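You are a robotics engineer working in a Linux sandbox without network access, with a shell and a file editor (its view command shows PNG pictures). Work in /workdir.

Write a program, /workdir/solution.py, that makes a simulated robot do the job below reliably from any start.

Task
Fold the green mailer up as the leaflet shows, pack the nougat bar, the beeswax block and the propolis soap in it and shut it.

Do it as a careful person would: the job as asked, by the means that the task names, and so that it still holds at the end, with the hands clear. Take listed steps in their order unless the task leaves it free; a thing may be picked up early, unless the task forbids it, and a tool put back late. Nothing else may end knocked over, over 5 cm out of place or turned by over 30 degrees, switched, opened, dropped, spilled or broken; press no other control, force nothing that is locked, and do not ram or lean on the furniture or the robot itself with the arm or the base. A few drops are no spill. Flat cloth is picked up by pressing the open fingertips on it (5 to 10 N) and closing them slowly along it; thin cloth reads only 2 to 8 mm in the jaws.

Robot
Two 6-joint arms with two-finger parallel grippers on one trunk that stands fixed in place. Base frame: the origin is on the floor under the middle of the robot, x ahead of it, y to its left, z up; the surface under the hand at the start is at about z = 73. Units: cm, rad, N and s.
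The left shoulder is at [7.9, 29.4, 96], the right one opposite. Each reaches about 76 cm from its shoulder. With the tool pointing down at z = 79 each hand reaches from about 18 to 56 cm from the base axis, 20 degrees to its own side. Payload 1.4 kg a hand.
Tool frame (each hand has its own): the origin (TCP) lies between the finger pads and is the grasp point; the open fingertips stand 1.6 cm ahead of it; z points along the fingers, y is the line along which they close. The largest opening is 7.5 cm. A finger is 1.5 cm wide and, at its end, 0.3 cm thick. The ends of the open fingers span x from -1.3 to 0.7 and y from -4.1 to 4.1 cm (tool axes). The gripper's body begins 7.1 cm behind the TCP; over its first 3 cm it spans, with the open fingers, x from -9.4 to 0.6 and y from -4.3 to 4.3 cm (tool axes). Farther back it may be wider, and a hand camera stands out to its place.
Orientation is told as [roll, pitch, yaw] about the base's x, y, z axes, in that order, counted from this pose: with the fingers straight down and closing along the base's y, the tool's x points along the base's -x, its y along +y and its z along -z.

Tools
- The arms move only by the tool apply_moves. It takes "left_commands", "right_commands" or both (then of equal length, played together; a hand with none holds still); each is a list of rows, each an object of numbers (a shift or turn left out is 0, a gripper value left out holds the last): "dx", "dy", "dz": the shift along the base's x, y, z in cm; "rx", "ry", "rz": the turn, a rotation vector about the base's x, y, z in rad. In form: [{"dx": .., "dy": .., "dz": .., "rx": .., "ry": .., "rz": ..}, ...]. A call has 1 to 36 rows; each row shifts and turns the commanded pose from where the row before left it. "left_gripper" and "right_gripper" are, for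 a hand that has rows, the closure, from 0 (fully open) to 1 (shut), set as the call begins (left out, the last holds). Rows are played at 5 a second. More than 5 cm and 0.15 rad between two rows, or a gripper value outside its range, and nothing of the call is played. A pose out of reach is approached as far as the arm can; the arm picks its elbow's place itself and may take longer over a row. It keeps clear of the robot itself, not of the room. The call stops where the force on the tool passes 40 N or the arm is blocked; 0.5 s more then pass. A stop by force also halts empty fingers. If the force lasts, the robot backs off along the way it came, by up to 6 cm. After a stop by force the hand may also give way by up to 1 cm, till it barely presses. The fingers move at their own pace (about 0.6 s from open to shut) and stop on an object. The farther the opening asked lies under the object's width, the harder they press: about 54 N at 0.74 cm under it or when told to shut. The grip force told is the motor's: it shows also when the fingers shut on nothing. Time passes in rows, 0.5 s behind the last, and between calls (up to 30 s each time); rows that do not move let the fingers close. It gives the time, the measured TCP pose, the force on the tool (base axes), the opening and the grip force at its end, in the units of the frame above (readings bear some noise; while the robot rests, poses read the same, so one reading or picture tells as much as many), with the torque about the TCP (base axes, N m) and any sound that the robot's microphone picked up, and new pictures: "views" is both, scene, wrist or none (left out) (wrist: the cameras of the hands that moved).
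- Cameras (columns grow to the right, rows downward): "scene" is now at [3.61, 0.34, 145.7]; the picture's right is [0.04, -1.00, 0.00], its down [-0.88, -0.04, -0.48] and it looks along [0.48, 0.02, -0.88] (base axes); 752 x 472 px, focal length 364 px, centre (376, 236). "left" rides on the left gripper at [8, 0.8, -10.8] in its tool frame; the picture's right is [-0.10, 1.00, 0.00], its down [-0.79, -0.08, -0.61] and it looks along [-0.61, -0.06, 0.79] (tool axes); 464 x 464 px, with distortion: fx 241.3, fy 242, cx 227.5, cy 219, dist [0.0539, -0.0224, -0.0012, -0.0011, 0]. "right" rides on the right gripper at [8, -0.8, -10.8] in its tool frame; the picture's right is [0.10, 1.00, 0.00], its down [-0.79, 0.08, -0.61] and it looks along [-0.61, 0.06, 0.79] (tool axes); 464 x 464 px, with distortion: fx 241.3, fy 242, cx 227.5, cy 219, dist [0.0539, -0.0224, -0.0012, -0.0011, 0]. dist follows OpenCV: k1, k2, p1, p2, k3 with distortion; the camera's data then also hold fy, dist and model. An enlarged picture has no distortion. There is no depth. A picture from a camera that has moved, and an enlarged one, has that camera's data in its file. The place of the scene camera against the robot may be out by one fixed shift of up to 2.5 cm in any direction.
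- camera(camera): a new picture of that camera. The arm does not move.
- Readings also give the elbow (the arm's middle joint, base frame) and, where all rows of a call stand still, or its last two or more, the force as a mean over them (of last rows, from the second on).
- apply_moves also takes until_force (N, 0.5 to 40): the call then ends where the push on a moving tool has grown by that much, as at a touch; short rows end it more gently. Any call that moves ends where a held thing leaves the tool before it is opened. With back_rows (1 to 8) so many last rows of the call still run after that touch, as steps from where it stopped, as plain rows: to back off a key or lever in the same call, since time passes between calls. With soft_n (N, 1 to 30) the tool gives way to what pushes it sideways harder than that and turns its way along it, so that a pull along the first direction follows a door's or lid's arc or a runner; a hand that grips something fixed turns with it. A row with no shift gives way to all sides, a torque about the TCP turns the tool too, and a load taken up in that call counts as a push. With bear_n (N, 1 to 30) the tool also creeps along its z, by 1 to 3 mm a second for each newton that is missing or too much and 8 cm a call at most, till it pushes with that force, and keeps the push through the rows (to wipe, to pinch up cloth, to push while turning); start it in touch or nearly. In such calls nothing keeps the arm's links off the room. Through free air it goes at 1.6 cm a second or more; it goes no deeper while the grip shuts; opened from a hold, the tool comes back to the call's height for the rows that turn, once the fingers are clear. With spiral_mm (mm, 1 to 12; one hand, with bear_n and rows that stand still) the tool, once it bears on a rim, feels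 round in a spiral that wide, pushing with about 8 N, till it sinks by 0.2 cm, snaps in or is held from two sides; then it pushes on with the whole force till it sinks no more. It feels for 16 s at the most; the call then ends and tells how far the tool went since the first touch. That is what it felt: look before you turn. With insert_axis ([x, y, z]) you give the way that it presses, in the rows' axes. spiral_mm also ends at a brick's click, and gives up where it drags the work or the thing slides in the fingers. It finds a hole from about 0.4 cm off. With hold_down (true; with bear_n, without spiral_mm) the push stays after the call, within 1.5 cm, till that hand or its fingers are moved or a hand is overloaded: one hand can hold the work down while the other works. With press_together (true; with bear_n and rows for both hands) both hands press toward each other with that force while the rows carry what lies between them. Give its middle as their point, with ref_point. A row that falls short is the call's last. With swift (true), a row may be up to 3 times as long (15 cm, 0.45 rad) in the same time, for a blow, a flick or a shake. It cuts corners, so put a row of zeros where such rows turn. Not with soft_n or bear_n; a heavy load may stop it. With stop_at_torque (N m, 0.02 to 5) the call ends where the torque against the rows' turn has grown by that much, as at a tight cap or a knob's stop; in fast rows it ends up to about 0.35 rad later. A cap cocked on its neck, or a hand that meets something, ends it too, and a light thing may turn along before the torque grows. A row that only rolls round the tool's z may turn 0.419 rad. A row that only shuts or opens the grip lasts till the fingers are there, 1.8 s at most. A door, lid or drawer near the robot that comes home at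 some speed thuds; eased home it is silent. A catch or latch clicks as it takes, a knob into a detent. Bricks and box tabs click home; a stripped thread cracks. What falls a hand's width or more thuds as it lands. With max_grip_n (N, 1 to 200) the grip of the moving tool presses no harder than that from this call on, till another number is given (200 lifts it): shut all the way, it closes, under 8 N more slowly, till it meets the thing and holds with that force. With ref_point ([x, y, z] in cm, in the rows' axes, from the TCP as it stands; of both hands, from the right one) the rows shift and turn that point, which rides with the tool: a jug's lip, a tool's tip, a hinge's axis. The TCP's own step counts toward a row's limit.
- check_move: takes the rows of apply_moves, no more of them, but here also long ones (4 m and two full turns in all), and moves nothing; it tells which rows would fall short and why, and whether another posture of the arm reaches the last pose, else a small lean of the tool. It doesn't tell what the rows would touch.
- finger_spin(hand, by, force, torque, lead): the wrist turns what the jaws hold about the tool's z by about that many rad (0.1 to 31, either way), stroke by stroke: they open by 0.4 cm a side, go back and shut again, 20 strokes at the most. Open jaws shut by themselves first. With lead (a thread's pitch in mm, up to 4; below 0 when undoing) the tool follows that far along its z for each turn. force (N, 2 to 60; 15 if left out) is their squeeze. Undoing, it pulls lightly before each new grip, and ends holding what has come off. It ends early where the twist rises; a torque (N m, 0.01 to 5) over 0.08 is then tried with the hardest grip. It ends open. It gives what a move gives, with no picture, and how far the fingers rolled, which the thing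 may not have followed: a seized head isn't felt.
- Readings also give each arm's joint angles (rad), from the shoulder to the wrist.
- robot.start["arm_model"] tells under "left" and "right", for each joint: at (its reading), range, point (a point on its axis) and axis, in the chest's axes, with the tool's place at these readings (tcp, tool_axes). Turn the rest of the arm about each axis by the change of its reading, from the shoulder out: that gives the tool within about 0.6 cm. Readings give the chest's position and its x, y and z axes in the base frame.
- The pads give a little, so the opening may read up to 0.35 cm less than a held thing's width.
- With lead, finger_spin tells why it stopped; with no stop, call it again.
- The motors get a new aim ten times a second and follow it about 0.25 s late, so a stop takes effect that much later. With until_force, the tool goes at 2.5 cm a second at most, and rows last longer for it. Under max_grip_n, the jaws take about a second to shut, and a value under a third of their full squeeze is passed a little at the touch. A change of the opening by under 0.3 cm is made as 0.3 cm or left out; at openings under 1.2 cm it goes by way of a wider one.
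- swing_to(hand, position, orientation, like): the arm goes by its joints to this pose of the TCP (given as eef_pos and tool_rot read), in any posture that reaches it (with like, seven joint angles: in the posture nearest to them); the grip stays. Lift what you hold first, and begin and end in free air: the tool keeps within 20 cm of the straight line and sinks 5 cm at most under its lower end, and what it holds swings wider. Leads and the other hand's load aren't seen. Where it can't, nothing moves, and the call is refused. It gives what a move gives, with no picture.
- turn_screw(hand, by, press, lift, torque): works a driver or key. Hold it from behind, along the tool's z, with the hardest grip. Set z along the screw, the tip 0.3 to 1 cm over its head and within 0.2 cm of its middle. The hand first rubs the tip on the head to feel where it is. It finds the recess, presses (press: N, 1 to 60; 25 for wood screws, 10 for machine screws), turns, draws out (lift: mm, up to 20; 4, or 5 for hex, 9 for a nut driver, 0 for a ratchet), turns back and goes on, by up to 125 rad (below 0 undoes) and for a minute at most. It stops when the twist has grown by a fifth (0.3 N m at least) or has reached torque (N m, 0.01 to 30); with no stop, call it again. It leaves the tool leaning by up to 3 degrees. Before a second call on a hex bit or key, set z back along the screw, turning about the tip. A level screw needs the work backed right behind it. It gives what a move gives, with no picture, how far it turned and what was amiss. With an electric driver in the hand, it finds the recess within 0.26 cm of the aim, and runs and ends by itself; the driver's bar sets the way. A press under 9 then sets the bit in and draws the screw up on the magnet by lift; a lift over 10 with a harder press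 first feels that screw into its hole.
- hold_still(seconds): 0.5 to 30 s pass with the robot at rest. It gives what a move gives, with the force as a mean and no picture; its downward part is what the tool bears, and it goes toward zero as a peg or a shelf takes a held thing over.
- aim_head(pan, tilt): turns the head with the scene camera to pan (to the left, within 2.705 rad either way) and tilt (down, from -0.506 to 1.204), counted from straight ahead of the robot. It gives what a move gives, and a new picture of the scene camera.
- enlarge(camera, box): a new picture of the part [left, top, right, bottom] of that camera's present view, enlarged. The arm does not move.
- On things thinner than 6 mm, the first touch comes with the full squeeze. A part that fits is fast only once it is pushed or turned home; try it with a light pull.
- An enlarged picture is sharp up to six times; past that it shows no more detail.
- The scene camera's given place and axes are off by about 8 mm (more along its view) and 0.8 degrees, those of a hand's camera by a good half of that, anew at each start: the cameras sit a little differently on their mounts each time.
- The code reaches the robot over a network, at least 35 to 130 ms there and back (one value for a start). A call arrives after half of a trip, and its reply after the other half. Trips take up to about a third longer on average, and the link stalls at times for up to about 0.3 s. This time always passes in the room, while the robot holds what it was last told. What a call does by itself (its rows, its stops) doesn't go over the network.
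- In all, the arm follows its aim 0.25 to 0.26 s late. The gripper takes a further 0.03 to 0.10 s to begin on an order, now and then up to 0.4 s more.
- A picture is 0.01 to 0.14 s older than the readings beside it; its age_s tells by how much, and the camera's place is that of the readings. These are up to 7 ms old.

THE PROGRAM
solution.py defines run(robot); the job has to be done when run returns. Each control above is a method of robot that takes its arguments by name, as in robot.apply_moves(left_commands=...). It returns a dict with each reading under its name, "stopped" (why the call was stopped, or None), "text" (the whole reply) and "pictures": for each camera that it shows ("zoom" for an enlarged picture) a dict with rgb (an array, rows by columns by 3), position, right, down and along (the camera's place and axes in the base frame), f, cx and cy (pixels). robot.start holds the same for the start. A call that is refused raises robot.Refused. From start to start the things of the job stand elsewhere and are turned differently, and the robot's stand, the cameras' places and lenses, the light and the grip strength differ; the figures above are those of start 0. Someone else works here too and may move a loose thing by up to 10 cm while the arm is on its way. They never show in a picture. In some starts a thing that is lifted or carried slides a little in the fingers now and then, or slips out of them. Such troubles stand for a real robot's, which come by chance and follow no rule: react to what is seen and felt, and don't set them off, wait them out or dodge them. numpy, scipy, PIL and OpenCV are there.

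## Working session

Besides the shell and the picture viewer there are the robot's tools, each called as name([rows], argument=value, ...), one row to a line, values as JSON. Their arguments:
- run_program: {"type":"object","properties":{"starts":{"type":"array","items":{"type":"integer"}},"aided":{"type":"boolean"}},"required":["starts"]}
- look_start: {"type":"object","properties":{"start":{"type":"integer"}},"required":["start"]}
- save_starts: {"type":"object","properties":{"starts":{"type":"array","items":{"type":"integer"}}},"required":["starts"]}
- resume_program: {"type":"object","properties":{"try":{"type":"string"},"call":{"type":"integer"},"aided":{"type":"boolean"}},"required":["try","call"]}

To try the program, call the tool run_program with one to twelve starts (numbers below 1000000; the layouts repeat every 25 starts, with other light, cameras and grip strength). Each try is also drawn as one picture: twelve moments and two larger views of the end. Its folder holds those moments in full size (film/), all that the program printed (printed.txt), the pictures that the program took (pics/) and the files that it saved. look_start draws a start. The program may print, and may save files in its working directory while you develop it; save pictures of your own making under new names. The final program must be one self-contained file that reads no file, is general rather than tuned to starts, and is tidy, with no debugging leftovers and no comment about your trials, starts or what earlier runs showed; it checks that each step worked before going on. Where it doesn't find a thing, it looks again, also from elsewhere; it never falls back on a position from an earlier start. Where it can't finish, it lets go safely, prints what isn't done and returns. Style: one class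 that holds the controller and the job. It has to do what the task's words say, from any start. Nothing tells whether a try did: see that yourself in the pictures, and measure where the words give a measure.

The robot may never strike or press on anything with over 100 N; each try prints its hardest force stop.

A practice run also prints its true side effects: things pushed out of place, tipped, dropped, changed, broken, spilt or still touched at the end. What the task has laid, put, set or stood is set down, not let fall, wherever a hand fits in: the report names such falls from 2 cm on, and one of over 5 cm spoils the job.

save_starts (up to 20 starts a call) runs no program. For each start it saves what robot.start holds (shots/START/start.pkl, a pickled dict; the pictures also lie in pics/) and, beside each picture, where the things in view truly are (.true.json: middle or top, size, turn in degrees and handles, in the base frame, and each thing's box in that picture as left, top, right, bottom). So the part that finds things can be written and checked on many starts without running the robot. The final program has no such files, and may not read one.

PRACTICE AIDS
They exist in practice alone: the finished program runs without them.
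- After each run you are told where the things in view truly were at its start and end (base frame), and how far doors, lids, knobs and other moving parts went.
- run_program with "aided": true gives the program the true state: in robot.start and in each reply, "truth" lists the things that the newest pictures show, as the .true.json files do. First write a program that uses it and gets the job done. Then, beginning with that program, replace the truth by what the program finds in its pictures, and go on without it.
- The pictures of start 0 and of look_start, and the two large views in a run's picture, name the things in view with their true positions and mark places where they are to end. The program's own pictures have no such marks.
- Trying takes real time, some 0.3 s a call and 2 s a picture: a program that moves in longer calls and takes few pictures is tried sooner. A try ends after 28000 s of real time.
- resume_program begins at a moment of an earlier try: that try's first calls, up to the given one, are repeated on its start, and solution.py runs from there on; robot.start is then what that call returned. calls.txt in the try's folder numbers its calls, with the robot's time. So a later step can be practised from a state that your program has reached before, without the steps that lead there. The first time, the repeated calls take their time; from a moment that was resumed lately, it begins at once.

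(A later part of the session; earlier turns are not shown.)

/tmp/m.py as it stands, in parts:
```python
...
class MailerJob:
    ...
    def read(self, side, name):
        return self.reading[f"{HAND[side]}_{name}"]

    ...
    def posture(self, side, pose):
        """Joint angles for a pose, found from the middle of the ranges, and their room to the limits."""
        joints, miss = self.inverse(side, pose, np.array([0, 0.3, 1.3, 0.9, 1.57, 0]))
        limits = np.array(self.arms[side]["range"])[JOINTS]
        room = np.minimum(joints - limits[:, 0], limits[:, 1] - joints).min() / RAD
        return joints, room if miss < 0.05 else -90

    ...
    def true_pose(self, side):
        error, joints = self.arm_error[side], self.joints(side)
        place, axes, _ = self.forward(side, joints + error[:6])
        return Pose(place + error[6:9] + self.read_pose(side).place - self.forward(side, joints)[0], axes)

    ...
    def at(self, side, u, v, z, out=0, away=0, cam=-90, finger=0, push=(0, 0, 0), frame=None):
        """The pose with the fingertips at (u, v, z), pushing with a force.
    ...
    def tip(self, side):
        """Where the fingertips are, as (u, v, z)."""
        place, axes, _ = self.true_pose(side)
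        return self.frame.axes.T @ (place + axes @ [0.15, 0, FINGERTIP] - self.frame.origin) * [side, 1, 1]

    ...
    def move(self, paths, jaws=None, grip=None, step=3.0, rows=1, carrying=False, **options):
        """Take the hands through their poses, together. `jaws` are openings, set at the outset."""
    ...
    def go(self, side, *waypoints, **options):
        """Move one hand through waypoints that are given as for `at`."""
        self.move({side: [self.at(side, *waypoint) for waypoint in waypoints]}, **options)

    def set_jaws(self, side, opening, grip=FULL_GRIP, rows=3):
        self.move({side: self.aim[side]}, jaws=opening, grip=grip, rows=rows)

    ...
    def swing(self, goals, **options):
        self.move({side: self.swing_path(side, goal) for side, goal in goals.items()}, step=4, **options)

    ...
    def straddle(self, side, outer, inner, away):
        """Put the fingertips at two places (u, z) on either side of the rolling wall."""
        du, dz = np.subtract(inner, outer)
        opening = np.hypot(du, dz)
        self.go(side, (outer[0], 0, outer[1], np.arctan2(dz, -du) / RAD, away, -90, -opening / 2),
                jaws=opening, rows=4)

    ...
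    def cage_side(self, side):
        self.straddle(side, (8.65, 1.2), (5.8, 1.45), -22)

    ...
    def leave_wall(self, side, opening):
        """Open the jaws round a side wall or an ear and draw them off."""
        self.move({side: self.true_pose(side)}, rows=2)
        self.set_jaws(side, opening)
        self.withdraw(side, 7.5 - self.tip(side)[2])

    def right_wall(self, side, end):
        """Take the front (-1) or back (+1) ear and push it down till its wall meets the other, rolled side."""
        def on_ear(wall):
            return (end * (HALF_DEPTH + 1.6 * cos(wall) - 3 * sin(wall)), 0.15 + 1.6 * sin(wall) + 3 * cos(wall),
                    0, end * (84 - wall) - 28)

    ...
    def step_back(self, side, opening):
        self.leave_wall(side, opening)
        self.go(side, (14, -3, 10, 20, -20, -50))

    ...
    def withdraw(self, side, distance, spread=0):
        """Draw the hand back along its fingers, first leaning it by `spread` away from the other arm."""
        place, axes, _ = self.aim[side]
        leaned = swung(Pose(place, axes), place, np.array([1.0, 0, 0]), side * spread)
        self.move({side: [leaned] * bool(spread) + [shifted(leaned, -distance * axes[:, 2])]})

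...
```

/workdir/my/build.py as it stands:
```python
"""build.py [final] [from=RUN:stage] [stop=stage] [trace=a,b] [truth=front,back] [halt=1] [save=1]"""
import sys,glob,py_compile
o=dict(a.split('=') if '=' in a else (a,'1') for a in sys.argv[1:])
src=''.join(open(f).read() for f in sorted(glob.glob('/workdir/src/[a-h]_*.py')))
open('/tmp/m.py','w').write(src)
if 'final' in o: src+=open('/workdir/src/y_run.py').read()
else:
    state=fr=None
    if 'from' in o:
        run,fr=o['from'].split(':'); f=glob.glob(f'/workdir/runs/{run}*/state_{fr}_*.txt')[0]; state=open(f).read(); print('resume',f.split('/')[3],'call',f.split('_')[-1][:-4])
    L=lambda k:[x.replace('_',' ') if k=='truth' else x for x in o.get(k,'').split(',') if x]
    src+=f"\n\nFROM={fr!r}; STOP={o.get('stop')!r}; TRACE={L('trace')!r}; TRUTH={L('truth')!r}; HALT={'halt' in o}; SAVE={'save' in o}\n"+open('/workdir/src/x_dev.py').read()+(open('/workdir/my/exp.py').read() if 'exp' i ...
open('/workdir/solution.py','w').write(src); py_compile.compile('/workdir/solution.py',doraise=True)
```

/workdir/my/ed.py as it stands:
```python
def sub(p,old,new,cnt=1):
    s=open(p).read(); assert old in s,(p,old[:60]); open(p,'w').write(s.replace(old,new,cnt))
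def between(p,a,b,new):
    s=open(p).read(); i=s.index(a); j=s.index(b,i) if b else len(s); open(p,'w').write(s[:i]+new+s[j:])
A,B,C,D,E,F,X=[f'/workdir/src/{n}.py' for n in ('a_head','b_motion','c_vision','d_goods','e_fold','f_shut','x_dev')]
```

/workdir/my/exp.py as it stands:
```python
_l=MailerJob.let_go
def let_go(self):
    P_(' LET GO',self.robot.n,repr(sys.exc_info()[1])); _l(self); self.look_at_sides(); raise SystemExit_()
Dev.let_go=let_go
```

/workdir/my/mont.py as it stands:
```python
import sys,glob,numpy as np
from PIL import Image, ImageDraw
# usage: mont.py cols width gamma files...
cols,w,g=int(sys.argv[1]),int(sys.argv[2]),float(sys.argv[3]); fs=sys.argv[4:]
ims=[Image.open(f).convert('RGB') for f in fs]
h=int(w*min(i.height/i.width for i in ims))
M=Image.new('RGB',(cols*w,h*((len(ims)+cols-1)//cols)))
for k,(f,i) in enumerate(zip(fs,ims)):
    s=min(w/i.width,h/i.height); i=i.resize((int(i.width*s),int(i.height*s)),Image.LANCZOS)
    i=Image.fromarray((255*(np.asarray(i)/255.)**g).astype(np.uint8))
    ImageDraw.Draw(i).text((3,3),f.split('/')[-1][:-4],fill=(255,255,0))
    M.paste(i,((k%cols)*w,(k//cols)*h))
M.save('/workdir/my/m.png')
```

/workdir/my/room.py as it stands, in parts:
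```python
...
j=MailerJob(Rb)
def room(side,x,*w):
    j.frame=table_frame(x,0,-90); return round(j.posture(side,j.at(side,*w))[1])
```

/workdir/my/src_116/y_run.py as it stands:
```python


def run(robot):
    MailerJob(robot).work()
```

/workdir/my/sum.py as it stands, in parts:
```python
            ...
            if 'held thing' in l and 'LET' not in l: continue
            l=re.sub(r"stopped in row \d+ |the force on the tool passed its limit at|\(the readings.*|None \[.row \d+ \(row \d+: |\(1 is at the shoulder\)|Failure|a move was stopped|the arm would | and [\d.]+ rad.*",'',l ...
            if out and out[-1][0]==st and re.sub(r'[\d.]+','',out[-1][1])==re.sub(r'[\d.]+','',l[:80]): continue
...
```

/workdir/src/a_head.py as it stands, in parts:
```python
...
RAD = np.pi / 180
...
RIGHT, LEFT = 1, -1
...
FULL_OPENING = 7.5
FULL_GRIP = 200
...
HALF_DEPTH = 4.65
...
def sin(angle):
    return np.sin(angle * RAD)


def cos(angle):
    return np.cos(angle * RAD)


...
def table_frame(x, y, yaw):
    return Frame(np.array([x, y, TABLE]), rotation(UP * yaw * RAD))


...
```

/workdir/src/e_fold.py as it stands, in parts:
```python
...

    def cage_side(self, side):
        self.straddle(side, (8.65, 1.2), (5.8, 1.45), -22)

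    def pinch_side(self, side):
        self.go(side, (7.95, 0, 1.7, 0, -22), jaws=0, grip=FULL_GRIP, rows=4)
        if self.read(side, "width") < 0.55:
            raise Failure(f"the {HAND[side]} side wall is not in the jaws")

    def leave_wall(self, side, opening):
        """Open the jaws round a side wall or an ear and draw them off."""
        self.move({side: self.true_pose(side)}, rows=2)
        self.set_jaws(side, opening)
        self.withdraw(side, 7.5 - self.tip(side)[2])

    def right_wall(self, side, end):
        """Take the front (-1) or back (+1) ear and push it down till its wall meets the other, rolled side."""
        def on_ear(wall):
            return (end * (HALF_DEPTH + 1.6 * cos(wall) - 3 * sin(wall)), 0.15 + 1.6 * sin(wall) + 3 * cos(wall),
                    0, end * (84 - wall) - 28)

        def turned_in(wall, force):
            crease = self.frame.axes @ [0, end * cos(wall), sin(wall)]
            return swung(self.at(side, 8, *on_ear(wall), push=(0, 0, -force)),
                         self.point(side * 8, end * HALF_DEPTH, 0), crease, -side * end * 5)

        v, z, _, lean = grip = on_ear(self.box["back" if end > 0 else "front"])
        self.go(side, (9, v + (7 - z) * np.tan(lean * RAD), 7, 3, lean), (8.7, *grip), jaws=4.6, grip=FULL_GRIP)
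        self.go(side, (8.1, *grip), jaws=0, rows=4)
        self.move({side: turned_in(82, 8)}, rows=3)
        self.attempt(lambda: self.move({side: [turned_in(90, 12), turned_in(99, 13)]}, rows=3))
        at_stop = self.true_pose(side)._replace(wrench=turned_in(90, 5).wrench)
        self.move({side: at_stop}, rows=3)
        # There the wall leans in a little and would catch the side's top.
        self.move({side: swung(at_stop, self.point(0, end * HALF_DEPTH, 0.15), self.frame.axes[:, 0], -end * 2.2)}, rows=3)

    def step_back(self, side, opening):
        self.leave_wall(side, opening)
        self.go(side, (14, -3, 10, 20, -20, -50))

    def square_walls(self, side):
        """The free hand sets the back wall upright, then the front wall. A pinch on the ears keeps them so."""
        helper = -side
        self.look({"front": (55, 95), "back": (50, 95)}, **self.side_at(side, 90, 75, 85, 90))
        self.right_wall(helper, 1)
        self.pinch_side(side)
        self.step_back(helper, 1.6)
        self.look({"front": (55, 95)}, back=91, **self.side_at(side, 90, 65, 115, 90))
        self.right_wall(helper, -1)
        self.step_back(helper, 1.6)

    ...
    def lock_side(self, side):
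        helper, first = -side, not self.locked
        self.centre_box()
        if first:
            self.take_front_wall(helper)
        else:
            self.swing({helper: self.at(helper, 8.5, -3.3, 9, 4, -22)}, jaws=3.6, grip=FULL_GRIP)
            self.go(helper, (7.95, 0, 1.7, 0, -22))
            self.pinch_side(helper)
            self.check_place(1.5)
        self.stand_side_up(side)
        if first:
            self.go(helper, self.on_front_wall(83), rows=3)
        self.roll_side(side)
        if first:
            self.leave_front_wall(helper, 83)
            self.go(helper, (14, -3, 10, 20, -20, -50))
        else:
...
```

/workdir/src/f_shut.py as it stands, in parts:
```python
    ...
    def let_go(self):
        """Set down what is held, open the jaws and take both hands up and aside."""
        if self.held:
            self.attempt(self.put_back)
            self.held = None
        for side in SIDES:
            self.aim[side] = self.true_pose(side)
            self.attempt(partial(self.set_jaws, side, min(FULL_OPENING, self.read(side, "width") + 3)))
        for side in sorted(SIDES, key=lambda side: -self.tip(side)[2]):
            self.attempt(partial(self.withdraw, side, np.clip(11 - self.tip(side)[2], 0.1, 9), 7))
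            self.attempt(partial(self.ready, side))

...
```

resume_program(try="135_start120", call=279, aided=true)

```text
start 120: the program ran to its end; ended at 489 s after 50 calls; force stops 0; side effects: parcel front is still touched; parcel right side is still touched; parcel right inner is still touched; picture: runs/141_start120/film.png
truly, at the start (base frame, cm): green mailer middle [34.7, -4.5, 73.1], turned 108.0 degrees; nougat bar middle [33.4, 24.3, 73.8], turned -1.0 degrees; green mailer inside top [34.3, -4.6, 73.3], turned 108.0 degrees; beeswax block middle [20.4, 16.8, 73.8], turned 143.0 degrees; propolis soap middle [41.5, -29.5, 73.9], turned -54.0 degrees; green mailer right wall top middle [30.5, 8.3, 73.1], turned to 0.0 degrees (shut 90.0, open 0.0); green mailer right inner wall middle [29.7, 10.8, 73.1], turned to 0.0 degrees (shut 90.0, open 0.0); green mailer left outer wall middle [38.0, -14.7, 73.1], turned to -0.0 degrees (shut 90.0, open 0.0); green mailer left wall top middle [38.9, -17.3, 73.1], turned to -0.0 degrees (shut 90.0, open 0.0); green mailer right outer wall middle [31.3, 5.7, 73.1], turned to -0.0 degrees (shut 90.0, open 0.0); green mailer left back ear middle [31.2, -16.1, 73.1], turned to 0.0 degrees (shut 90.0, open 0.0); green mailer left inner wall middle [39.7, -19.9, 73.1], turned to -0.0 degrees (shut 90.0, open 0.0); green mailer right front ear middle [38.1, 7.1, 73.1], turned to -0.0 degrees (shut 90.0, open 0.0); green mailer left front ear middle [44.4, -11.8, 73.1], turned to -0.0 degrees (shut 90.0, open 0.0); green mailer right back ear middle [25.0, 2.8, 73.1], turned to 0.0 degrees (shut 90.0, open 0.0); green mailer back wall middle [28.0, -6.7, 73.1], turned to -0.0 degrees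 (shut 90.0, open 0.0)
truly, at the end (base frame, cm): green mailer middle [35.0, -18.7, 85.7], turned -68.0 degrees; nougat bar middle [40.4, 37.1, 73.8], turned -14.0 degrees; beeswax block middle [40.2, 48.7, 73.8], turned 166.0 degrees; propolis soap middle [40.7, -36.5, 73.9], turned 15.0 degrees; green mailer right inner wall middle [39.7, -24.4, 86.8], turned to 88.4 degrees (shut 90.0, open 0.0); green mailer right front ear middle [37.5, -27.3, 87.7], turned to 88.2 degrees (shut 90.0, open 0.0); green mailer right outer wall middle [39.7, -26.2, 85.4], turned to 86.4 degrees (shut 90.0, open 0.0); green mailer right wall top middle [41.4, -26.0, 87.5], turned to 52.8 degrees (shut 90.0, open 0.0); green mailer right back ear middle [41.9, -24.4, 83.8], turned to 88.2 degrees (shut 90.0, open 0.0); green mailer front wall middle [33.0, -20.9, 90.6], turned to 75.5 degrees (shut 90.0, open 0.0); green mailer back wall middle [40.1, -16.3, 84.3], turned to 75.5 degrees (shut 90.0, open 0.0); green mailer right lid wing middle [49.3, -22.7, 85.2], turned to 0.1 degrees (shut 90.0, open 0.0); green mailer lid middle [46.0, -14.7, 87.3], turned to -15.3 degrees (shut 90.0, open 0.0); green mailer left front ear middle [31.3, -12.4, 91.8], turned to 72.6 degrees (shut 90.0, open 0.0); green mailer left back ear middle [35.8, -9.3, 87.8], turned to 68.0 degrees (shut 90.0, open 0.0); green mailer left outer wall middle [32.0, -9.3, 89.2], turned to 30.5 degrees (shut 90.0, open 0.0)
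truly, parts that move: green mailer right wall top turns from 90 (shut) to 0 (open) degrees: 0 at the start, 0 to 77.9 on the way, 52.8 at the end; green mailer right inner wall turns from 90 (shut) to 0 (open) degrees: 0 at the start, 0 to 111.7 on the way, 88.4 at the end; green mailer left outer wall turns from 90 (shut) to 0 (open) degrees: -0 at the start, -0 to 39.8 on the way, 30.5 at the end; green mailer left wall top turns from 90 (shut) to 0 (open) degrees: -0 at the start, -0 to 1.4 on the way, 1.1 at the end; green mailer right outer wall turns from 90 (shut) to 0 (open) degrees: -0 at the start, -0 to 92.8 on the way, 86.4 at the end; green mailer left back ear turns from 90 (shut) to 0 (open) degrees: 0 at the start, 0 to 95.9 on the way, 68 at the end; green mailer left inner wall turns from 90 (shut) to 0 (open) degrees: -0 at the start, -0 to 1.4 on the way, 1.2 at the end; green mailer right front ear turns from 90 (shut) to 0 (open) degrees: -0 at the start, -0 to 112.4 on the way, 88.2 at the end
going on: a hand did not get where it should
trying again: a hand did not get where it should
```

```bash
cd /workdir && cat runs/141_start120/log.txt | tr -d "'" | sed 's/the arm would//' | cut -c1-200
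```

```text
== lock_sides call 279 t 0
 L284 take_front_wall:1262 [40.4,0.3,271.3] 0.99 d[-0.2,-0.0,0.3] t1
  WALLS 297 rolled F=82.6 B=59.7 Rt=75.8 t 0
 L301 square_walls:1407 [40.3,0.4,272.5] 0.99 d[-0.3,-0.1,0.5] F=83/82 B=56/60
  STOP 305 right_wall:1394 None [row 1 (row 1:  meet the other arm; short by 0.6 cm and 0.035 rad)]
  STOP 306 right_wall:1394 None [row 1 (row 1:  meet the other arm; short by 2.2 cm and 0.105 rad)]
  STOP 307 right_wall:1394 None [row 1 (row 1:  meet the other arm; short by 2.3 cm and 0.105 rad)]
  WALLS 312 righted F=74.5 Rt=66.9 t 0
  STOP 314 leave_wall:1375 None [row 2 (row 2:  meet the other arm; short by 0.3 cm and 0.017 rad)]
  STOP 317 withdraw:1784 None [row 1 (row 1:  meet the other arm; short by 2.7 cm and 0.0 rad)]
  STOP 318 withdraw:1784 None [row 1 (row 1:  meet the other arm; short by 2.9 cm and 0.017 rad)]
  STOP 319 withdraw:1784 None [row 1 (row 1:  meet the other arm; short by 2.8 cm and 0.017 rad)]
 LET GO 319 Failure(a hand did not get where it should)
 L328 look_at_sides:1472 [42.8,-21.2,-73.8] 0.90 d[7.8,-2.5,-5.8] t41 F=68/76 B=54/76 L=-54/-15 Lo=69/30 Ro=3/86 Rt(75/53)
END 328 486.7 5
F=76 B=76 L=-15 Lfe=73 Lbe=68 Lo=30 Rfe=88 Rbe=88 Ro=86 Rt=53 Ri=88 Rw=0
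```

```bash
cd /workdir && python - <<'EOF'
exec(open('my/ed.py').read())
sub(F,'''min(FULL_OPENING, self.read(side, "width") + 3)))''','''FULL_OPENING if self.read(side, "width") > 0.5 else 2.5))''')
sub(E,'''    def cage_side(self, side):
        self.straddle(side, (8.65, 1.2), (5.8, 1.45), -22)

    def pinch_side(self, side):
        self.go(side, (7.95, 0, 1.7, 0, -22), jaws=0, grip=FULL_GRIP, rows=4)
''','''    def cage_side(self, side):
        """Keep the rolled wall loosely between the fingertips, with the wrist out of the other arm's way."""
        self.straddle(side, (8.65, 1), (5.85, 1.65), -22)

    def pinch_side(self, side, out=0, away=-22):
        self.go(side, (7.95, 0, 1.7, out, away), jaws=0, grip=FULL_GRIP, rows=4)
''')
between(E,'    def leave_wall(self','    def right_wall(self','')
sub(E,'''        def on_ear(wall):
            return (end * (HALF_DEPTH + 1.6 * cos(wall) - 3 * sin(wall)), 0.15 + 1.6 * sin(wall) + 3 * cos(wall),
                    0, end * (84 - wall) - 28)
''','''        def on_ear(wall):
            return (end * (HALF_DEPTH + height * cos(wall) - reach * sin(wall)),
                    0.15 + height * sin(wall) + reach * cos(wall), 0, end * (84 - wall) + lean)
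''')
sub(E,'''        v, z, _, lean = grip = on_ear(self.box["back" if end > 0 else "front"])
        self.go(side, (9, v + (7 - z) * np.tan(lean * RAD), 7, 3, lean), (8.7, *grip), jaws=4.6, grip=FULL_GRIP)
''','''        # The hand leans further than the other one, or the wrists would meet.
        reach, height, lean = (2.8, 1.6, -36) if end > 0 else (3.4, 1.9, -42)
        v, z, _, away = grip = on_ear(self.box["back" if end > 0 else "front"])
        self.go(side, (9, v + (6.5 - z) * np.tan(away * RAD), 6.5, 4, away), (8.7, *grip), jaws=4.6, grip=FULL_GRIP)
''')
sub(E,'''    def step_back(self, side, opening):
        self.leave_wall(side, opening)
        self.go(side, (14, -3, 10, 20, -20, -50))
''','''    def step_back(self, side, opening):
        """Open the jaws round a side wall or an ear and draw them off."""
        self.move({side: self.true_pose(side)}, rows=2)
        self.set_jaws(side, opening)
        self.withdraw(side, (7 - self.tip(side)[2]) / -self.aim[side].axes[2, 2], 5)
        self.go(side, (14, -4, 10, 20, -20, -50))
''')
sub(E,'''        self.pinch_side(side)
        self.step_back(helper, 1.6)''','''        self.pinch_side(side, out=2)
        self.step_back(helper, 1.6)''')
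sub(E,'''            self.swing({helper: self.at(helper, 8.5, -3.3, 9, 4, -22)}, jaws=3.6, grip=FULL_GRIP)
            self.go(helper, (7.95, 0, 1.7, 0, -22))
            self.pinch_side(helper)
''','''            self.swing({helper: self.at(helper, 8.5, -5.4, 8.2, 4, -40)}, jaws=3.6, grip=FULL_GRIP)
            self.go(helper, (7.95, 0, 1.7, 0, -40))
            self.pinch_side(helper, away=-40)
''')
EOF
grep -n "leave_wall" src/*.py; cat my/room.py | head -20
cat > /tmp/r.py <<'EOF'
exec(open('/workdir/my/room.py').read())
for x in (38.5,40,41.5,43):
  j.frame=table_frame(x,0,-90); o=[]
  for end,(reach,height,lean),walls in ((1,(2.8,1.6,-36),(50,99)),(-1,(3.4,1.9,-42),(65,75,99))):
    for w in walls:
        v,z,a=end*(HALF_DEPTH+height*cos(w)-reach*sin(w)),0.15+height*sin(w)+reach*cos(w),end*(84-w)+lean
        o.append((round(j.posture(LEFT,j.at(LEFT,8,v,z,0,a))[1]),round(j.posture(LEFT,j.at(LEFT,9,v+(6.5-z)*np.tan(a*RAD),6.5,4,a))[1])))
  print(x,o,round(j.posture(RIGHT,j.at(RIGHT,7.95,0,1.7,0,-40))[1]),round(j.posture(RIGHT,j.at(RIGHT,8.5,-5.4,8.2,4,-40))[1]))
EOF
python my/build.py from=135_start120:lock_sides stop=pack_goods halt; python /tmp/r.py
```

```text
import sys,pickle,glob; sys.path.insert(0,'/tmp'); from m import *
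class Rb: start=pickle.load(open(sorted(glob.glob('/workdir/shots/*/start.pkl'))[0],'rb'))
j=MailerJob(Rb)
def room(side,x,*w):
    j.frame=table_frame(x,0,-90); return round(j.posture(side,j.at(side,*w))[1])
resume 135_start120 call 279
38.5 [(38, 37), (38, 25), (27, 17), (33, 24), (54, 47)] 44 35
40 [(36, 35), (41, 27), (29, 18), (35, 25), (57, 50)] 47 37
41.5 [(33, 32), (44, 29), (31, 19), (37, 27), (60, 53)] 50 39
43 [(29, 29), (46, 32), (33, 21), (40, 29), (63, 56)] 53 42
```

```bash
cd /workdir && python - <<'EOF'
exec(open('my/ed.py').read())
sub(E,'''        # The hand leans further than the other one, or the wrists would meet.
        reach, height, lean = (2.8, 1.6, -36) if end > 0 else (3.4, 1.9, -42)
        v, z, _, away = grip = on_ear(self.box["back" if end > 0 else "front"])
''','''        # The hand leans further than the other one, or the wrists would meet; its camera stays off the table.
        start = self.box["back" if end > 0 else "front"]
        reach, height, lean = (2.8, 1.6, -36) if end > 0 else (3.4, 1.9, max(-42, 32 - start))
        v, z, _, away = grip = on_ear(start)
''')
EOF
python my/build.py from=135_start120:lock_sides stop=pack_goods halt
```

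```text
resume 135_start120 call 279
```

resume_program(try="135_start120", call=279, aided=true)

```text
start 120: the program ran to its end; ended at 563 s after 98 calls; force stops 0; side effects: none; picture: runs/142_start120/film.png
truly, at the start (base frame, cm): green mailer middle [34.7, -4.5, 73.1], turned 108.0 degrees; nougat bar middle [33.4, 24.3, 73.8], turned -1.0 degrees; green mailer inside top [34.3, -4.6, 73.3], turned 108.0 degrees; beeswax block middle [20.4, 16.8, 73.8], turned 143.0 degrees; propolis soap middle [41.5, -29.5, 73.9], turned -54.0 degrees; green mailer right wall top middle [30.5, 8.3, 73.1], turned to 0.0 degrees (shut 90.0, open 0.0); green mailer right inner wall middle [29.7, 10.8, 73.1], turned to 0.0 degrees (shut 90.0, open 0.0); green mailer left outer wall middle [38.0, -14.7, 73.1], turned to -0.0 degrees (shut 90.0, open 0.0); green mailer left wall top middle [38.9, -17.3, 73.1], turned to -0.0 degrees (shut 90.0, open 0.0); green mailer right outer wall middle [31.3, 5.7, 73.1], turned to -0.0 degrees (shut 90.0, open 0.0); green mailer left back ear middle [31.2, -16.1, 73.1], turned to 0.0 degrees (shut 90.0, open 0.0); green mailer left inner wall middle [39.7, -19.9, 73.1], turned to -0.0 degrees (shut 90.0, open 0.0); green mailer right front ear middle [38.1, 7.1, 73.1], turned to -0.0 degrees (shut 90.0, open 0.0); green mailer left front ear middle [44.4, -11.8, 73.1], turned to -0.0 degrees (shut 90.0, open 0.0); green mailer right back ear middle [25.0, 2.8, 73.1], turned to 0.0 degrees (shut 90.0, open 0.0); green mailer back wall middle [28.0, -6.7, 73.1], turned to -0.0 degrees (shut 90.0, open 0.0)
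truly, at the end (base frame, cm): green mailer middle [40.7, 0.1, 73.1], turned -83.0 degrees; nougat bar middle [40.4, 37.1, 73.8], turned -14.0 degrees; green mailer inside top [41.1, 0.2, 73.3], turned -83.0 degrees; beeswax block middle [40.2, 48.7, 73.8], turned 166.0 degrees; propolis soap middle [40.7, -36.5, 73.9], turned 15.0 degrees; green mailer left lid wing middle [45.7, 9.7, 82.3], turned to -1.3 degrees (shut 90.0, open 0.0); green mailer left wall top middle [39.8, 8.1, 77.9], turned to 94.3 degrees (shut 90.0, open 0.0); green mailer right wall top middle [41.7, -7.8, 77.9], turned to 93.0 degrees (shut 90.0, open 0.0); green mailer right lid wing middle [47.8, -8.0, 82.3], turned to -1.0 degrees (shut 90.0, open 0.0); green mailer left outer wall middle [39.7, 8.4, 75.6], turned to 89.4 degrees (shut 90.0, open 0.0); green mailer right outer wall middle [41.7, -8.2, 75.6], turned to 89.4 degrees (shut 90.0, open 0.0); green mailer left front ear middle [37.1, 7.8, 75.4], turned to 89.4 degrees (shut 90.0, open 0.0); green mailer left inner wall middle [39.8, 7.7, 75.6], turned to 84.9 degrees (shut 90.0, open 0.0); green mailer right inner wall middle [41.7, -7.4, 75.6], turned to 86.2 degrees (shut 90.0, open 0.0); green mailer lid middle [46.7, 0.9, 82.3], turned to -15.6 degrees (shut 90.0, open 0.0); green mailer tuck flap middle [48.5, 1.1, 88.5], turned to 1.2 degrees (shut 90.0, open 0.0)
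truly, parts that move: green mailer right wall top turns from 90 (shut) to 0 (open) degrees: 0 at the start, 0 to 94.6 on the way, 93 at the end; green mailer right inner wall turns from 90 (shut) to 0 (open) degrees: 0 at the start, 0 to 111.5 on the way, 86.2 at the end; green mailer left outer wall turns from 90 (shut) to 0 (open) degrees: -0 at the start, -0 to 90.6 on the way, 89.4 at the end; green mailer left wall top turns from 90 (shut) to 0 (open) degrees: -0 at the start, -0 to 99.4 on the way, 94.3 at the end; green mailer right outer wall turns from 90 (shut) to 0 (open) degrees: -0 at the start, -0 to 92.5 on the way, 89.4 at the end; green mailer left back ear turns from 90 (shut) to 0 (open) degrees: 0 at the start, 0 to 95.1 on the way, 89.3 at the end; green mailer left inner wall turns from 90 (shut) to 0 (open) degrees: -0 at the start, -0 to 110.1 on the way, 84.9 at the end; green mailer right front ear turns from 90 (shut) to 0 (open) degrees: -0 at the start, -0 to 110 on the way, 89.4 at the end
```

```bash
cd /workdir && cat runs/142_start120/log.txt | tr -d "'" | sed 's/the arm would//' | cut -c1-200
```

```text
== lock_sides call 279 t 0
 L284 take_front_wall:1262 [40.4,0.3,271.1] 0.99 d[-0.2,0.0,0.1] t1
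  WALLS 297 rolled F=82.9 B=59.7 Rt=72.7 t 0
 L301 square_walls:1408 [40.4,0.5,272.5] 0.99 d[-0.3,-0.1,0.5] F=84/83 B=55/60
  WALLS 310 righted F=74.6 B=89.6 Rt=66.6 t 0
 L316 square_walls:1412 [40.7,0.1,273.2] 0.96 d[-0.2,-0.1,0.2] t1 F=79/76
  WALLS 323 righted F=90.4 B=89.7 Rt=68.7 t 1
  heard click push_tab_home:1425
  WALLS 332 pushed F=90.1 B=89.4 Rt=88.0 t 0
 L338 look_at_sides:1473 [40.5,0.8,274.8] 0.99 d[-0.3,-0.0,-0.2] F=91 B=89 L=-14 Lfe(73/83) Lbe(68/82) Lo=33/34
 L342 lock_side:1440 [40.5,1.0,275.2] 0.99 d[-0.2,0.0,-0.8] Lfe(73/83)
  WALLS 354 rolled F=90.0 B=89.4 Rt=88.3 t 0
  heard click push_tab_home:1425
  WALLS 364 pushed F=90.1 B=89.0 Rt=86.8 t 0
 L370 look_at_sides:1473 [40.3,0.4,275.1] 0.99 d[-0.3,0.0,0.1] F=91 B=88 L=-14/-15
 L376 seat_sides:1489 [40.5,0.2,276.7] 0.98 d[-0.2,0.1,-0.3]
== pack_goods call 376 t 562.5
END 376 562.5 4
Lfe=89 Lbe=89 Lo=89 Lt=94 Li=85 Lw=-1 Rfe=89 Ro=89 Rt=93 Ri=86 Rw=-1
```

```bash
cd /workdir && cat src/d_goods.py; awk '/== clear_table/{f=1} /== lay_sideways/{f=0} f' runs/135_start104/log.txt | cut -c1-220; grep -h -A3 -B1 "held thing" runs/135_start1{01,20}/log.txt | cut -c1-200 | head -24
```

```text
    # ---------------------------------------------------------- taking a good

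    def locate_good(self, name):
        """Find a good from the head, or else with the hand cameras."""
        table = (43, 0), (58, 116)
        good = self.find_good(self.scene_view(), name, *table)
        if good is None:
            self.stand_aside()
            good = self.find_good(self.scene_view(), name, *table)
        for x, u in ((30, 22), (46, 30)):
            for side in SIDES:
                if good is None:
                    self.swing({side: self.at(side, u, 0, 14, 10, 0, -10, frame=table_frame(x, 0, -90))})
                    good = self.find_good(self.hand_view(side)[0], name, *table)
                    self.ready(side)
        if good is None:
            raise Failure(f"the {name} is not to be seen")
        self.goods[name] = good
        return good

    def grasp_pose(self, grasp, place, z=0.55, back=0.0):
        """The hand at a good's place (x, y, turn), drawn back along its fingers."""
        x, y, turn = place
        pose = self.at(grasp.side, -0.2, 0, z, grasp.pitch, grasp.roll, 0,
                       frame=table_frame(x, y, grasp.side * turn - 90))
        return shifted(pose, back * pose.axes[:, 2] / pose.axes[2, 2])

    def grasps(self, good, for_packing):
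        """The ways in which a hand can take the good, the best first."""
        ways = []
        for side, quarter, pitch, roll in product(SIDES, range(4), (15, 25, 5, 35, 45, -10, -20), (0, -10, 10)):
            width = good.size[0] if quarter % 2 else good.size[1]
            if width > 6 or for_packing and (quarter % 2 or roll or not 5 <= pitch <= 25):
                continue
            turn = wrap(side * (good.yaw + 90 * quarter + 90) + 90) - 90
            cost = (abs(pitch - 15) / 10 + abs(roll) / 2 + 4 * (quarter % 2) + abs(turn + 70) / 90
                    + max(0, side * good.y) / 2)
            ways.append((cost, Grasp(side, turn, pitch, roll, width)))
        for _, grasp in sorted(ways):
            poses = (self.grasp_pose(grasp, (good.x, good.y, grasp.turn), back=back) for back in (0, 5))
            if grasp.side * good.y < 14 and self.room(grasp.side, poses) > 5:
                yield grasp

    def choose_grasp(self, good, for_packing):
        """The best grasp that the arm can get to, if possible with room to spare toward the robot."""
        grasps = list(islice(self.grasps(good, for_packing), 8))
        for spare, grasp in product((1.5, 0), grasps):
            side, place = grasp.side, (good.x - spare, good.y, grasp.turn)
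            path = self.swing_path(side, self.grasp_pose(grasp, place, back=8))
            if self.reachable({side: path + [self.grasp_pose(grasp, place, back=back) for back in (4, 0)]}):
                return grasp
        return None

    def approach(self, name, for_packing):
        """Bring an open hand over the good and make sure with its camera where the good lies."""
        def lies_as_before(seen):
            return (np.hypot(seen.x - good.x, seen.y - good.y) < 2 and abs(wrap(seen.yaw - good.yaw, 180)) < 10
                    and seen.size == good.size)

        hidden = False
        for _ in range(4):
            good = self.goods[name]
            grasp = self.choose_grasp(good, for_packing)
            if grasp is None:
                return None
            side, place = grasp.side, (good.x, good.y, grasp.turn)
            path = self.swing_path(side, self.grasp_pose(grasp, place, back=8))
            self.move({side: path + [self.grasp_pose(grasp, place, back=4)]}, jaws=min(FULL_OPENING, grasp.width + 2.6),
                      grip=FULL_GRIP, step=4)
            seen = self.find_good(self.hand_view(side)[0], name, (good.x, good.y), (28, 28))
            if seen is None and hidden:
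                return grasp
            if seen is not None:
                self.goods[name] = seen
                if lies_as_before(seen):
                    return grasp._replace(turn=grasp.turn + side * wrap(seen.yaw - good.yaw, 180))
            self.move({side: self.grasp_pose(grasp, place, back=9)})
            self.ready(side)
            hidden = seen is None and lies_as_before(self.locate_good(name))
        raise Failure(f"the {name} is not where it was seen")

    def take(self, name, grasp):
        """Close the hand gently on the good and lift it a little."""
        side, good = grasp.side, self.goods[name]
        place = good.x, good.y, grasp.turn
        self.move({side: [self.grasp_pose(grasp, place, back=back) for back in (3.3, 0)]}, step=1, until_force=16)
        self.set_jaws(side, 0, GENTLE_GRIP, rows=7)
        if abs(self.read(side, "width") - grasp.width) > 0.6:
            raise Failure(f"the {name} is not squarely in the jaws")
        self.held = grasp, place
        self.move({side: self.grasp_pose(grasp, place, back=2.5)}, step=1.5, carrying=True)

    def release(self, play):
        grasp, _ = self.held
        self.held = None
        self.set_jaws(grasp.side, min(FULL_OPENING, grasp.width + play))

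    def put_back(self):
        """Return a good that is still in the hand to where it was taken."""
        grasp, place = self.held
        side, pose = grasp.side, self.true_pose(grasp.side)
        if self.read(side, "width") > grasp.width - 0.7:
            u, _, z = self.tip(side)
            height = 6.8 if u < 16 else 3
            self.move({side: shifted(pose, UP * (height - z))})
            self.swing({side: self.grasp_pose(grasp, place, height)})
            self.move({side: self.grasp_pose(grasp, place, 0.65)}, step=1)
        self.release(2)

    def carry_good(self, name, grasp, path, step=3.0):
        self.move({grasp.side: path}, step=step, carrying=True)
        if self.read(grasp.side, "width") < grasp.width - 0.7:
            raise Failure(f"the {name} has slipped from the fingers")

    # ---------------------------------------------------- clearing the table

    def swept_points(self):
        """Where the blank lies now and will pass on its way to the work place."""
        start = self.box_place()
        places = [start + (self.sideways_place() - start) * [min(1, 2 * share), min(1, 2 * share), share]
                  for share in np.linspace(0, 1, 7)]
        return np.vstack([self.edges({**self.box, **dict(zip(PLACE, place))}, self.chest)[0][::3, :2]
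                          for place in places])

    def out_of_the_way(self, x, y, size):
        return abs(y) > 34 and np.linalg.norm(self.swept_points() - [x, y], axis=1).min() > size[0] / 2 + 2.5

    def parking_path(self, name, grasp):
        """The way for a held good to free wood beside the work place."""
        good, side = self.goods[name], grasp.side
        start = np.array([good.x, good.y, grasp.turn])
        others = [other for key, other in self.goods.items() if key != name]
        spots = sorted(product(range(31, 50, 3), range(37, 50, 3)), key=lambda spot: abs(spot[0] - 40) + spot[1])
        for x, u in spots:
            y = -side * u
            crowded = any(np.hypot(x - other.x, y - other.y) < (good.size[0] + other.size[0]) / 2 + 3.5
                          for other in others)
            if crowded or x < self.home - 3 and x < self.table_edge + 5 or not self.out_of_the_way(x, y, good.size):
                continue
            for turn in (-75, -110, -40, -150):
                places = [start + ([x, y, turn] - start) * share for share in np.linspace(0, 1, 6)[1:]]
                path = [self.grasp_pose(grasp, place, back=2.5) for place in places]
                path.append(self.grasp_pose(grasp, places[-1], 0.65))
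                if self.room(side, path) > 4 and self.reachable({side: path}):
                    return path, good._replace(x=x, y=y, yaw=good.yaw + side * (turn - grasp.turn))
        raise Failure(f"there is no free place for the {name}")

    def park(self, name):
        """Lay the good beside the work place, where a hand can take it well."""
        grasp = self.approach(name, for_packing=False)
        if grasp is None:
            raise Failure(f"the {name} is out of reach")
        side = grasp.side
        path, parked = self.parking_path(name, grasp)
        self.take(name, grasp)
        self.carry_good(name, grasp, path[:-1])
        self.carry_good(name, grasp, path[-1:], step=0.8)
        self.goods[name] = parked
        self.release(2)
        self.withdraw(side, 8)
        self.ready(side)

    def clear_table(self):
        for name in GOODS:
            self.locate_good(name)

        def well_placed(name):
            good = self.goods[name]
            return self.out_of_the_way(good.x, good.y, good.size) and any(self.grasps(good, for_packing=True))

        for name in sorted(GOODS, key=lambda name: -abs(self.goods[name].y)):
            self.repeat(lambda: self.park(name), lambda: well_placed(name), lambda: self.locate_good(name), tries=5)
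== clear_table call 25 t 25.8
 G26 locate_good:859 nou [44.9,20.4,166.0]  d[0.7,0.6,1.0] 
 G27 locate_good:859 bee [32.4,19.5,96.0]  d[0.8,0.7,-2.0] 
 G28 locate_good:859 pro [59.9,-30.6,70.0]  d[0.8,0.6,-5.0] 
 G31 approach:923 pro None  [59.1,-31.2,73.9] 
 G34 locate_good:859 pro [59.9,-30.8,73.0]  d[0.8,0.4,-2.0] 
 G37 approach:923 pro None  [59.1,-31.2,73.9] 
  STOP 43 park:1010 stopped in row 4 (right hand): the force on the tool passed its limit at 55 N (the readings are from after the stop); the commanded pose is now the measured one []
 LET GO 43 Failure('a move was stopped (stopped in row 4 (right hand): the force on the tool passed its limit at 55 N (the readings are from after the stop); the commanded pose is now the measured one)')
  STOP 45 put_back:959 None ["row 8 (row 8: the arm can't take that pose from this posture; short by 0.3 cm and 0.017 rad)"]
  STOP 54 let_go:1761 stopped in row 8 (right hand): the arm was blocked; the commanded pose is now the measured one []
 G55 locate_good:859 pro [59.5,-30.3,77.0]  d[0.9,0.5,4.0] 
 G58 approach:923 pro None  [58.6,-30.8,73.9] 
  limit approach:930 right 3 -1.0
 G61 locate_good:859 pro [59.4,-30.4,77.0]  d[0.8,0.4,4.0] 
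 G64 approach:923 pro None  [58.6,-30.8,73.9] 
 G76 approach:923 nou [44.1,21.0,165.0]  d[0.7,0.0,1.0] 
 LET GO 79 Failure('the nougat bar is not squarely in the jaws')
 G86 locate_good:859 nou [39.8,27.9,163.0]  d[0.6,0.6,1.0] 
 G89 approach:923 nou [39.2,27.9,162.0]  d[0.0,0.6,0.0] 
 G101 approach:923 bee None  [31.6,18.8,73.8] 
 G104 locate_good:859 bee [32.3,19.5,98.0]  d[0.7,0.7,0.0] 
 G107 approach:923 bee None  [31.6,18.8,73.8] 
 G400 approach:923 pro [40.2,-36.7,14.0]  d[-1.0,0.0,0.0] 
  STOP 404 pack:1539 stopped in row 13 (right hand): the held thing left the tool; the commanded pose is now the measured one []
 LET GO 404 Failure('a move was stopped (stopped in row 13 (right hand): the held thing left the tool; the commanded pose is now the measured one)')
 L412 repeat:1779 [40.8,0.7,-91.4] 0.93 d[-0.9,0.1,0.6] Lt(90/78) Li(90/100) Rt(90/76) Ri(90/103)
 G413 locate_good:859 pro [39.4,-24.2,69.0]  d[-0.9,0.1,2.0] 
 G416 approach:923 pro [39.1,-24.3,68.0]  d[-1.1,0.0,1.0] 
--
 G54 approach:923 nou [33.2,24.4,0.0]  d[-0.2,0.1,1.0] 
  STOP 59 park:1009 stopped in row 5 (left hand): the held thing left the tool; the commanded pose is now the measured one []
 LET GO 59 Failure('a move was stopped (stopped in row 5 (left hand): the held thing left the tool; the commanded pose is now the measured one)')
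 G67 locate_good:859 nou [34.2,27.0,-2.0]  d[0.0,0.1,-1.0] 
 G70 approach:923 nou [33.8,27.0,-2.0]  d[-0.4,0.2,-1.0] 
 G86 approach:923 bee [20.1,17.0,143.0]  d[-0.3,0.2,0.0] 
```

```bash
cd /workdir && d=runs/135_start104; sed -n 1009,1010p $d/solution.py; sed -n '38,56p' $d/calls.txt | cut -c1-170; ls $d/pics | grep png | sed -n '14,40p' | tr '\n' ' '; ls $d/film | tr '\n' ' '; sed -n '/def hand_view/,/^    def [a-z_]*(self.*):$/p' src/c_vision.py | head -30; grep -n "    def " src/c_vision.py | tr -s ' ' | cut -d'(' -f1 | tr '\n' ' '
```

```text
        self.carry_good(name, grasp, path[:-1])
        self.carry_good(name, grasp, path[-1:], step=0.8)
38 40.7 s check_move
39 43.1 s apply_moves
40 46.9 s apply_moves
41 47.9 s apply_moves
42 50.6 s apply_moves
43 51.9 s apply_moves
44 52.9 s apply_moves
45 55.1 s apply_moves
46 56.0 s apply_moves
47 58.0 s apply_moves
48 59.4 s apply_moves
49 60.8 s apply_moves
50 61.5 s apply_moves
51 62.9 s apply_moves
52 64.1 s apply_moves
53 65.4 s apply_moves
54 68.1 s apply_moves
55 68.2 s camera
56 69.2 s check_move
018_right.png 019_left.png 022_right.png 023_left.png 025_right.png 026_left.png 029_zoom.png 030_scene.png 031_scene.png 032_scene.png 035_right.png 039_scene.png 042_right.png 065_scene.png 068_right.png 072_scene.png 075_right.png 091_left.png 103_scene.png 106_left.png 120_left.png 124_scene.png 127_left.png 141_zoom.png 150_scene.png 151_zoom.png 154_zoom.png 00_0s.png 01_28s.png 02_68s.png 03_133s.png 04_192s.png 05_286s.png 06_400s.png 07_468s.png 08_539s.png 09_617s.png 10_722s.png 11_824s.png     def hand_view(self, side):
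        """A hand camera's picture, and the readings that its pose follows from."""
        picture = self.robot.camera(camera=HAND[side])["pictures"][HAND[side]]
        tool, (place, axes) = self.read_pose(side), self.given_pose(picture)
        given = self.joints(side), tool.axes.T @ (place - tool.place), tool.axes.T @ axes
        return self.view(picture, *self.hand_camera(side, given, self.arm_error[side])), given

    @staticmethod
    def project(view, points):
        """Pixels and depths of points in the base frame."""
        lens, local = view.lens, (points - view.place) @ view.axes
        depth = np.maximum(local[..., 2], 1e-3)
        x, y = local[..., 0] / depth, local[..., 1] / depth
        if "dist" in lens:
            k1, k2, p1, p2 = lens["dist"][:4]
            r2 = np.minimum(x * x + y * y, 2.5)
            radial = 1 + k1 * r2 + k2 * r2 * r2
            x, y = (x * radial + 2 * p1 * x * y + p2 * (r2 + 2 * x * x),
                    y * radial + p1 * (r2 + 2 * y * y) + 2 * p2 * x * y)
        return np.stack([x * lens["f"] + lens["cx"], y * lens.get("fy", lens["f"]) + lens["cy"]], -1), depth

    @staticmethod
    def pixel_values(image, pixels):
        return map_coordinates(image, [pixels[..., 1] - 0.5, pixels[..., 0] - 0.5], order=1, cval=0.5)

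    def from_above(self, view, image, corner, shape, cell, height=0.0):
3: def view 14: def given_pose 18: def scene_camera 21: def hand_camera 27: def scene_view 43: def hand_view 51: def project 65: def pixel_values 68: def from_above 76: def shadow 86: def card_or_wood 92: def sample_blank 112: def panel_under 116: def placements 129: def outlines 132: def edges 141: def card_on_rays 150: def visible_edges 167: def match_edges 179: def agreement 186: def cut_edges_seen 192: def search_mailer 208: def refine 215: def misses 229: def find_mailer 238: def note_backdrop 246: def mailer_view 251: def track 263: def score 268: def scanned 271: def matched 277: def settled 291: def look 305: def update_frame 311: def block_outline 319: def marked 330: def block_fits 350: def find_good 352: def refined 366: def locate_camera 368: def moved 378: def misses 388: def roughly_aligned 398: def values 408: def sighting 419: def solve_errors 425: def misses 456: def calibrate 
```

```bash
cd /workdir && d=runs/135_start104; python my/mont.py 3 400 0.8 $d/pics/035_right.png $d/pics/120_left.png $d/pics/065_scene.png; sed -n '308,364p' src/c_vision.py; cat $d/printed.txt | cut -c1-200 | head
```

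```text
    # -------------------------------------------------------------- the goods

    @staticmethod
    def block_outline(x, y, yaw, size):
        """The faces of a block that lies on the table."""
        ring = np.array([(1, 1, 0), (-1, 1, 0), (-1, -1, 0), (1, -1, 0)]) * (np.array(size) / 2 - 0.05)
        low = ring @ rotation(UP * yaw * RAD).T + [x, y, TABLE]
        high = low + UP * size[2]
        return [high] + [np.array([low[k], low[k - 1], high[k - 1], high[k]]) for k in range(4)]

    @staticmethod
    def marked(view, name):
        """+1 where the picture has the good's colour, about 0 on the hands, -1 elsewhere."""
        _, colour, darkest = GOODS[name]
        noise = np.float32([0.04, 0.09])
        seen, wanted = view.colour[..., :2] / noise, colour / noise
        share = seen @ wanted / (wanted @ wanted)
        stray = np.linalg.norm(seen - share[..., None] * wanted, axis=2)
        alike = (share > 0.55) & (stray < 3.2 * np.maximum(share, 1)) & (view.colour[..., 2] > darkest)
        hand = (view.colour[..., 1] > 0.3) & (view.colour[..., 2] < -0.25) & (view.green < 0.65)
        return np.where(alike & (view.green < 0.7), 1.0, np.where(hand, -0.05, -1.0))

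    def block_fits(self, view, marked, near, extent, cell, yaws):
        """The places round a good's at which its outline fits the marks, the best first."""
        span, middle, height = int(15 / cell) | 1, np.array(near[:2]), near.size[2] / 2
        corner, shape = middle - np.divide(extent, 2), tuple(int(side / cell) + span for side in extent)
        seen = self.from_above(view, marked, corner - span // 2 * cell, shape, cell, height)
        masks, scores = [], []
        for yaw in near.yaw + yaws:
            mask = self.shadow(view, self.block_outline(*middle, yaw, near.size), middle - span // 2 * cell,
                               (span, span), cell, height)
            rim = cv2.dilate(mask, np.ones((int(2.4 / cell) | 1,) * 2)) - mask
            masks.append(mask)
            scores.append(cv2.matchTemplate(seen, mask, cv2.TM_CCORR)
                          - cv2.matchTemplate(np.maximum(seen, 0), rim, cv2.TM_CCORR))
        scores, apart = np.array(scores), span // 2
        while scores.max() > -np.inf:
            k, row, column = best = np.unravel_index(scores.argmax(), scores.shape)
            good = Good(*(corner + np.array([row, column]) * cell), near.yaw + yaws[k], near.size)
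            yield Fit(good, scores[best], scores[best] / max(masks[k].sum(), 1))
            scores[:, max(row - apart, 0):row + apart, max(column - apart, 0):column + apart] = -np.inf

    def find_good(self, view, name, middle, extent, least=0.6):
        """The good in the part of the table round the middle, or None."""
        def refined(good):
            flat, on_edge = (next(self.block_fits(view, marked, good._replace(size=size), (3, 3), 0.15,
                                                  np.arange(-24, 25, 4)))
                             for size in ((length, width, height), (length, height, width)))
            fit = on_edge if on_edge.area > 1.12 * flat.area else flat
            return next(self.block_fits(view, marked, fit.good, (0.8, 0.8), 0.08, np.arange(-4, 5)))

        marked, (length, width, height) = self.marked(view, name), GOODS[name][0]
        rough = self.block_fits(view, marked, Good(*middle, 0, GOODS[name][0]), extent, 0.35, np.arange(0, 180, 15))
        best = max((refined(fit.good) for fit in islice(rough, 10)), key=lambda fit: fit.share)
        return best.good if best.share > least else None

    # ------------------------------------------------------------ calibration
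trying again: a move was stopped (stopped in row 4 (right hand): the force on the tool passed its limit at 55 N (the readings are from after the stop); the commanded pose is now the measured one)
going on: a move was stopped (stopped in row 8 (right hand): the arm was blocked; the commanded pose is now the measured one)
trying again: the nougat bar is not squarely in the jaws
trying again: a move was stopped (stopped in row 3 (right hand): the force on the tool passed its limit at 40 N (the readings are from after the stop); the commanded pose is now the measured one)
trying again: a hand did not get where it should
going on: a hand did not get where it should
trying again: a hand did not get where it should
trying again: a step did not work after several tries
trying again: a hand did not get where it should
trying again: a hand did not get where it should
```

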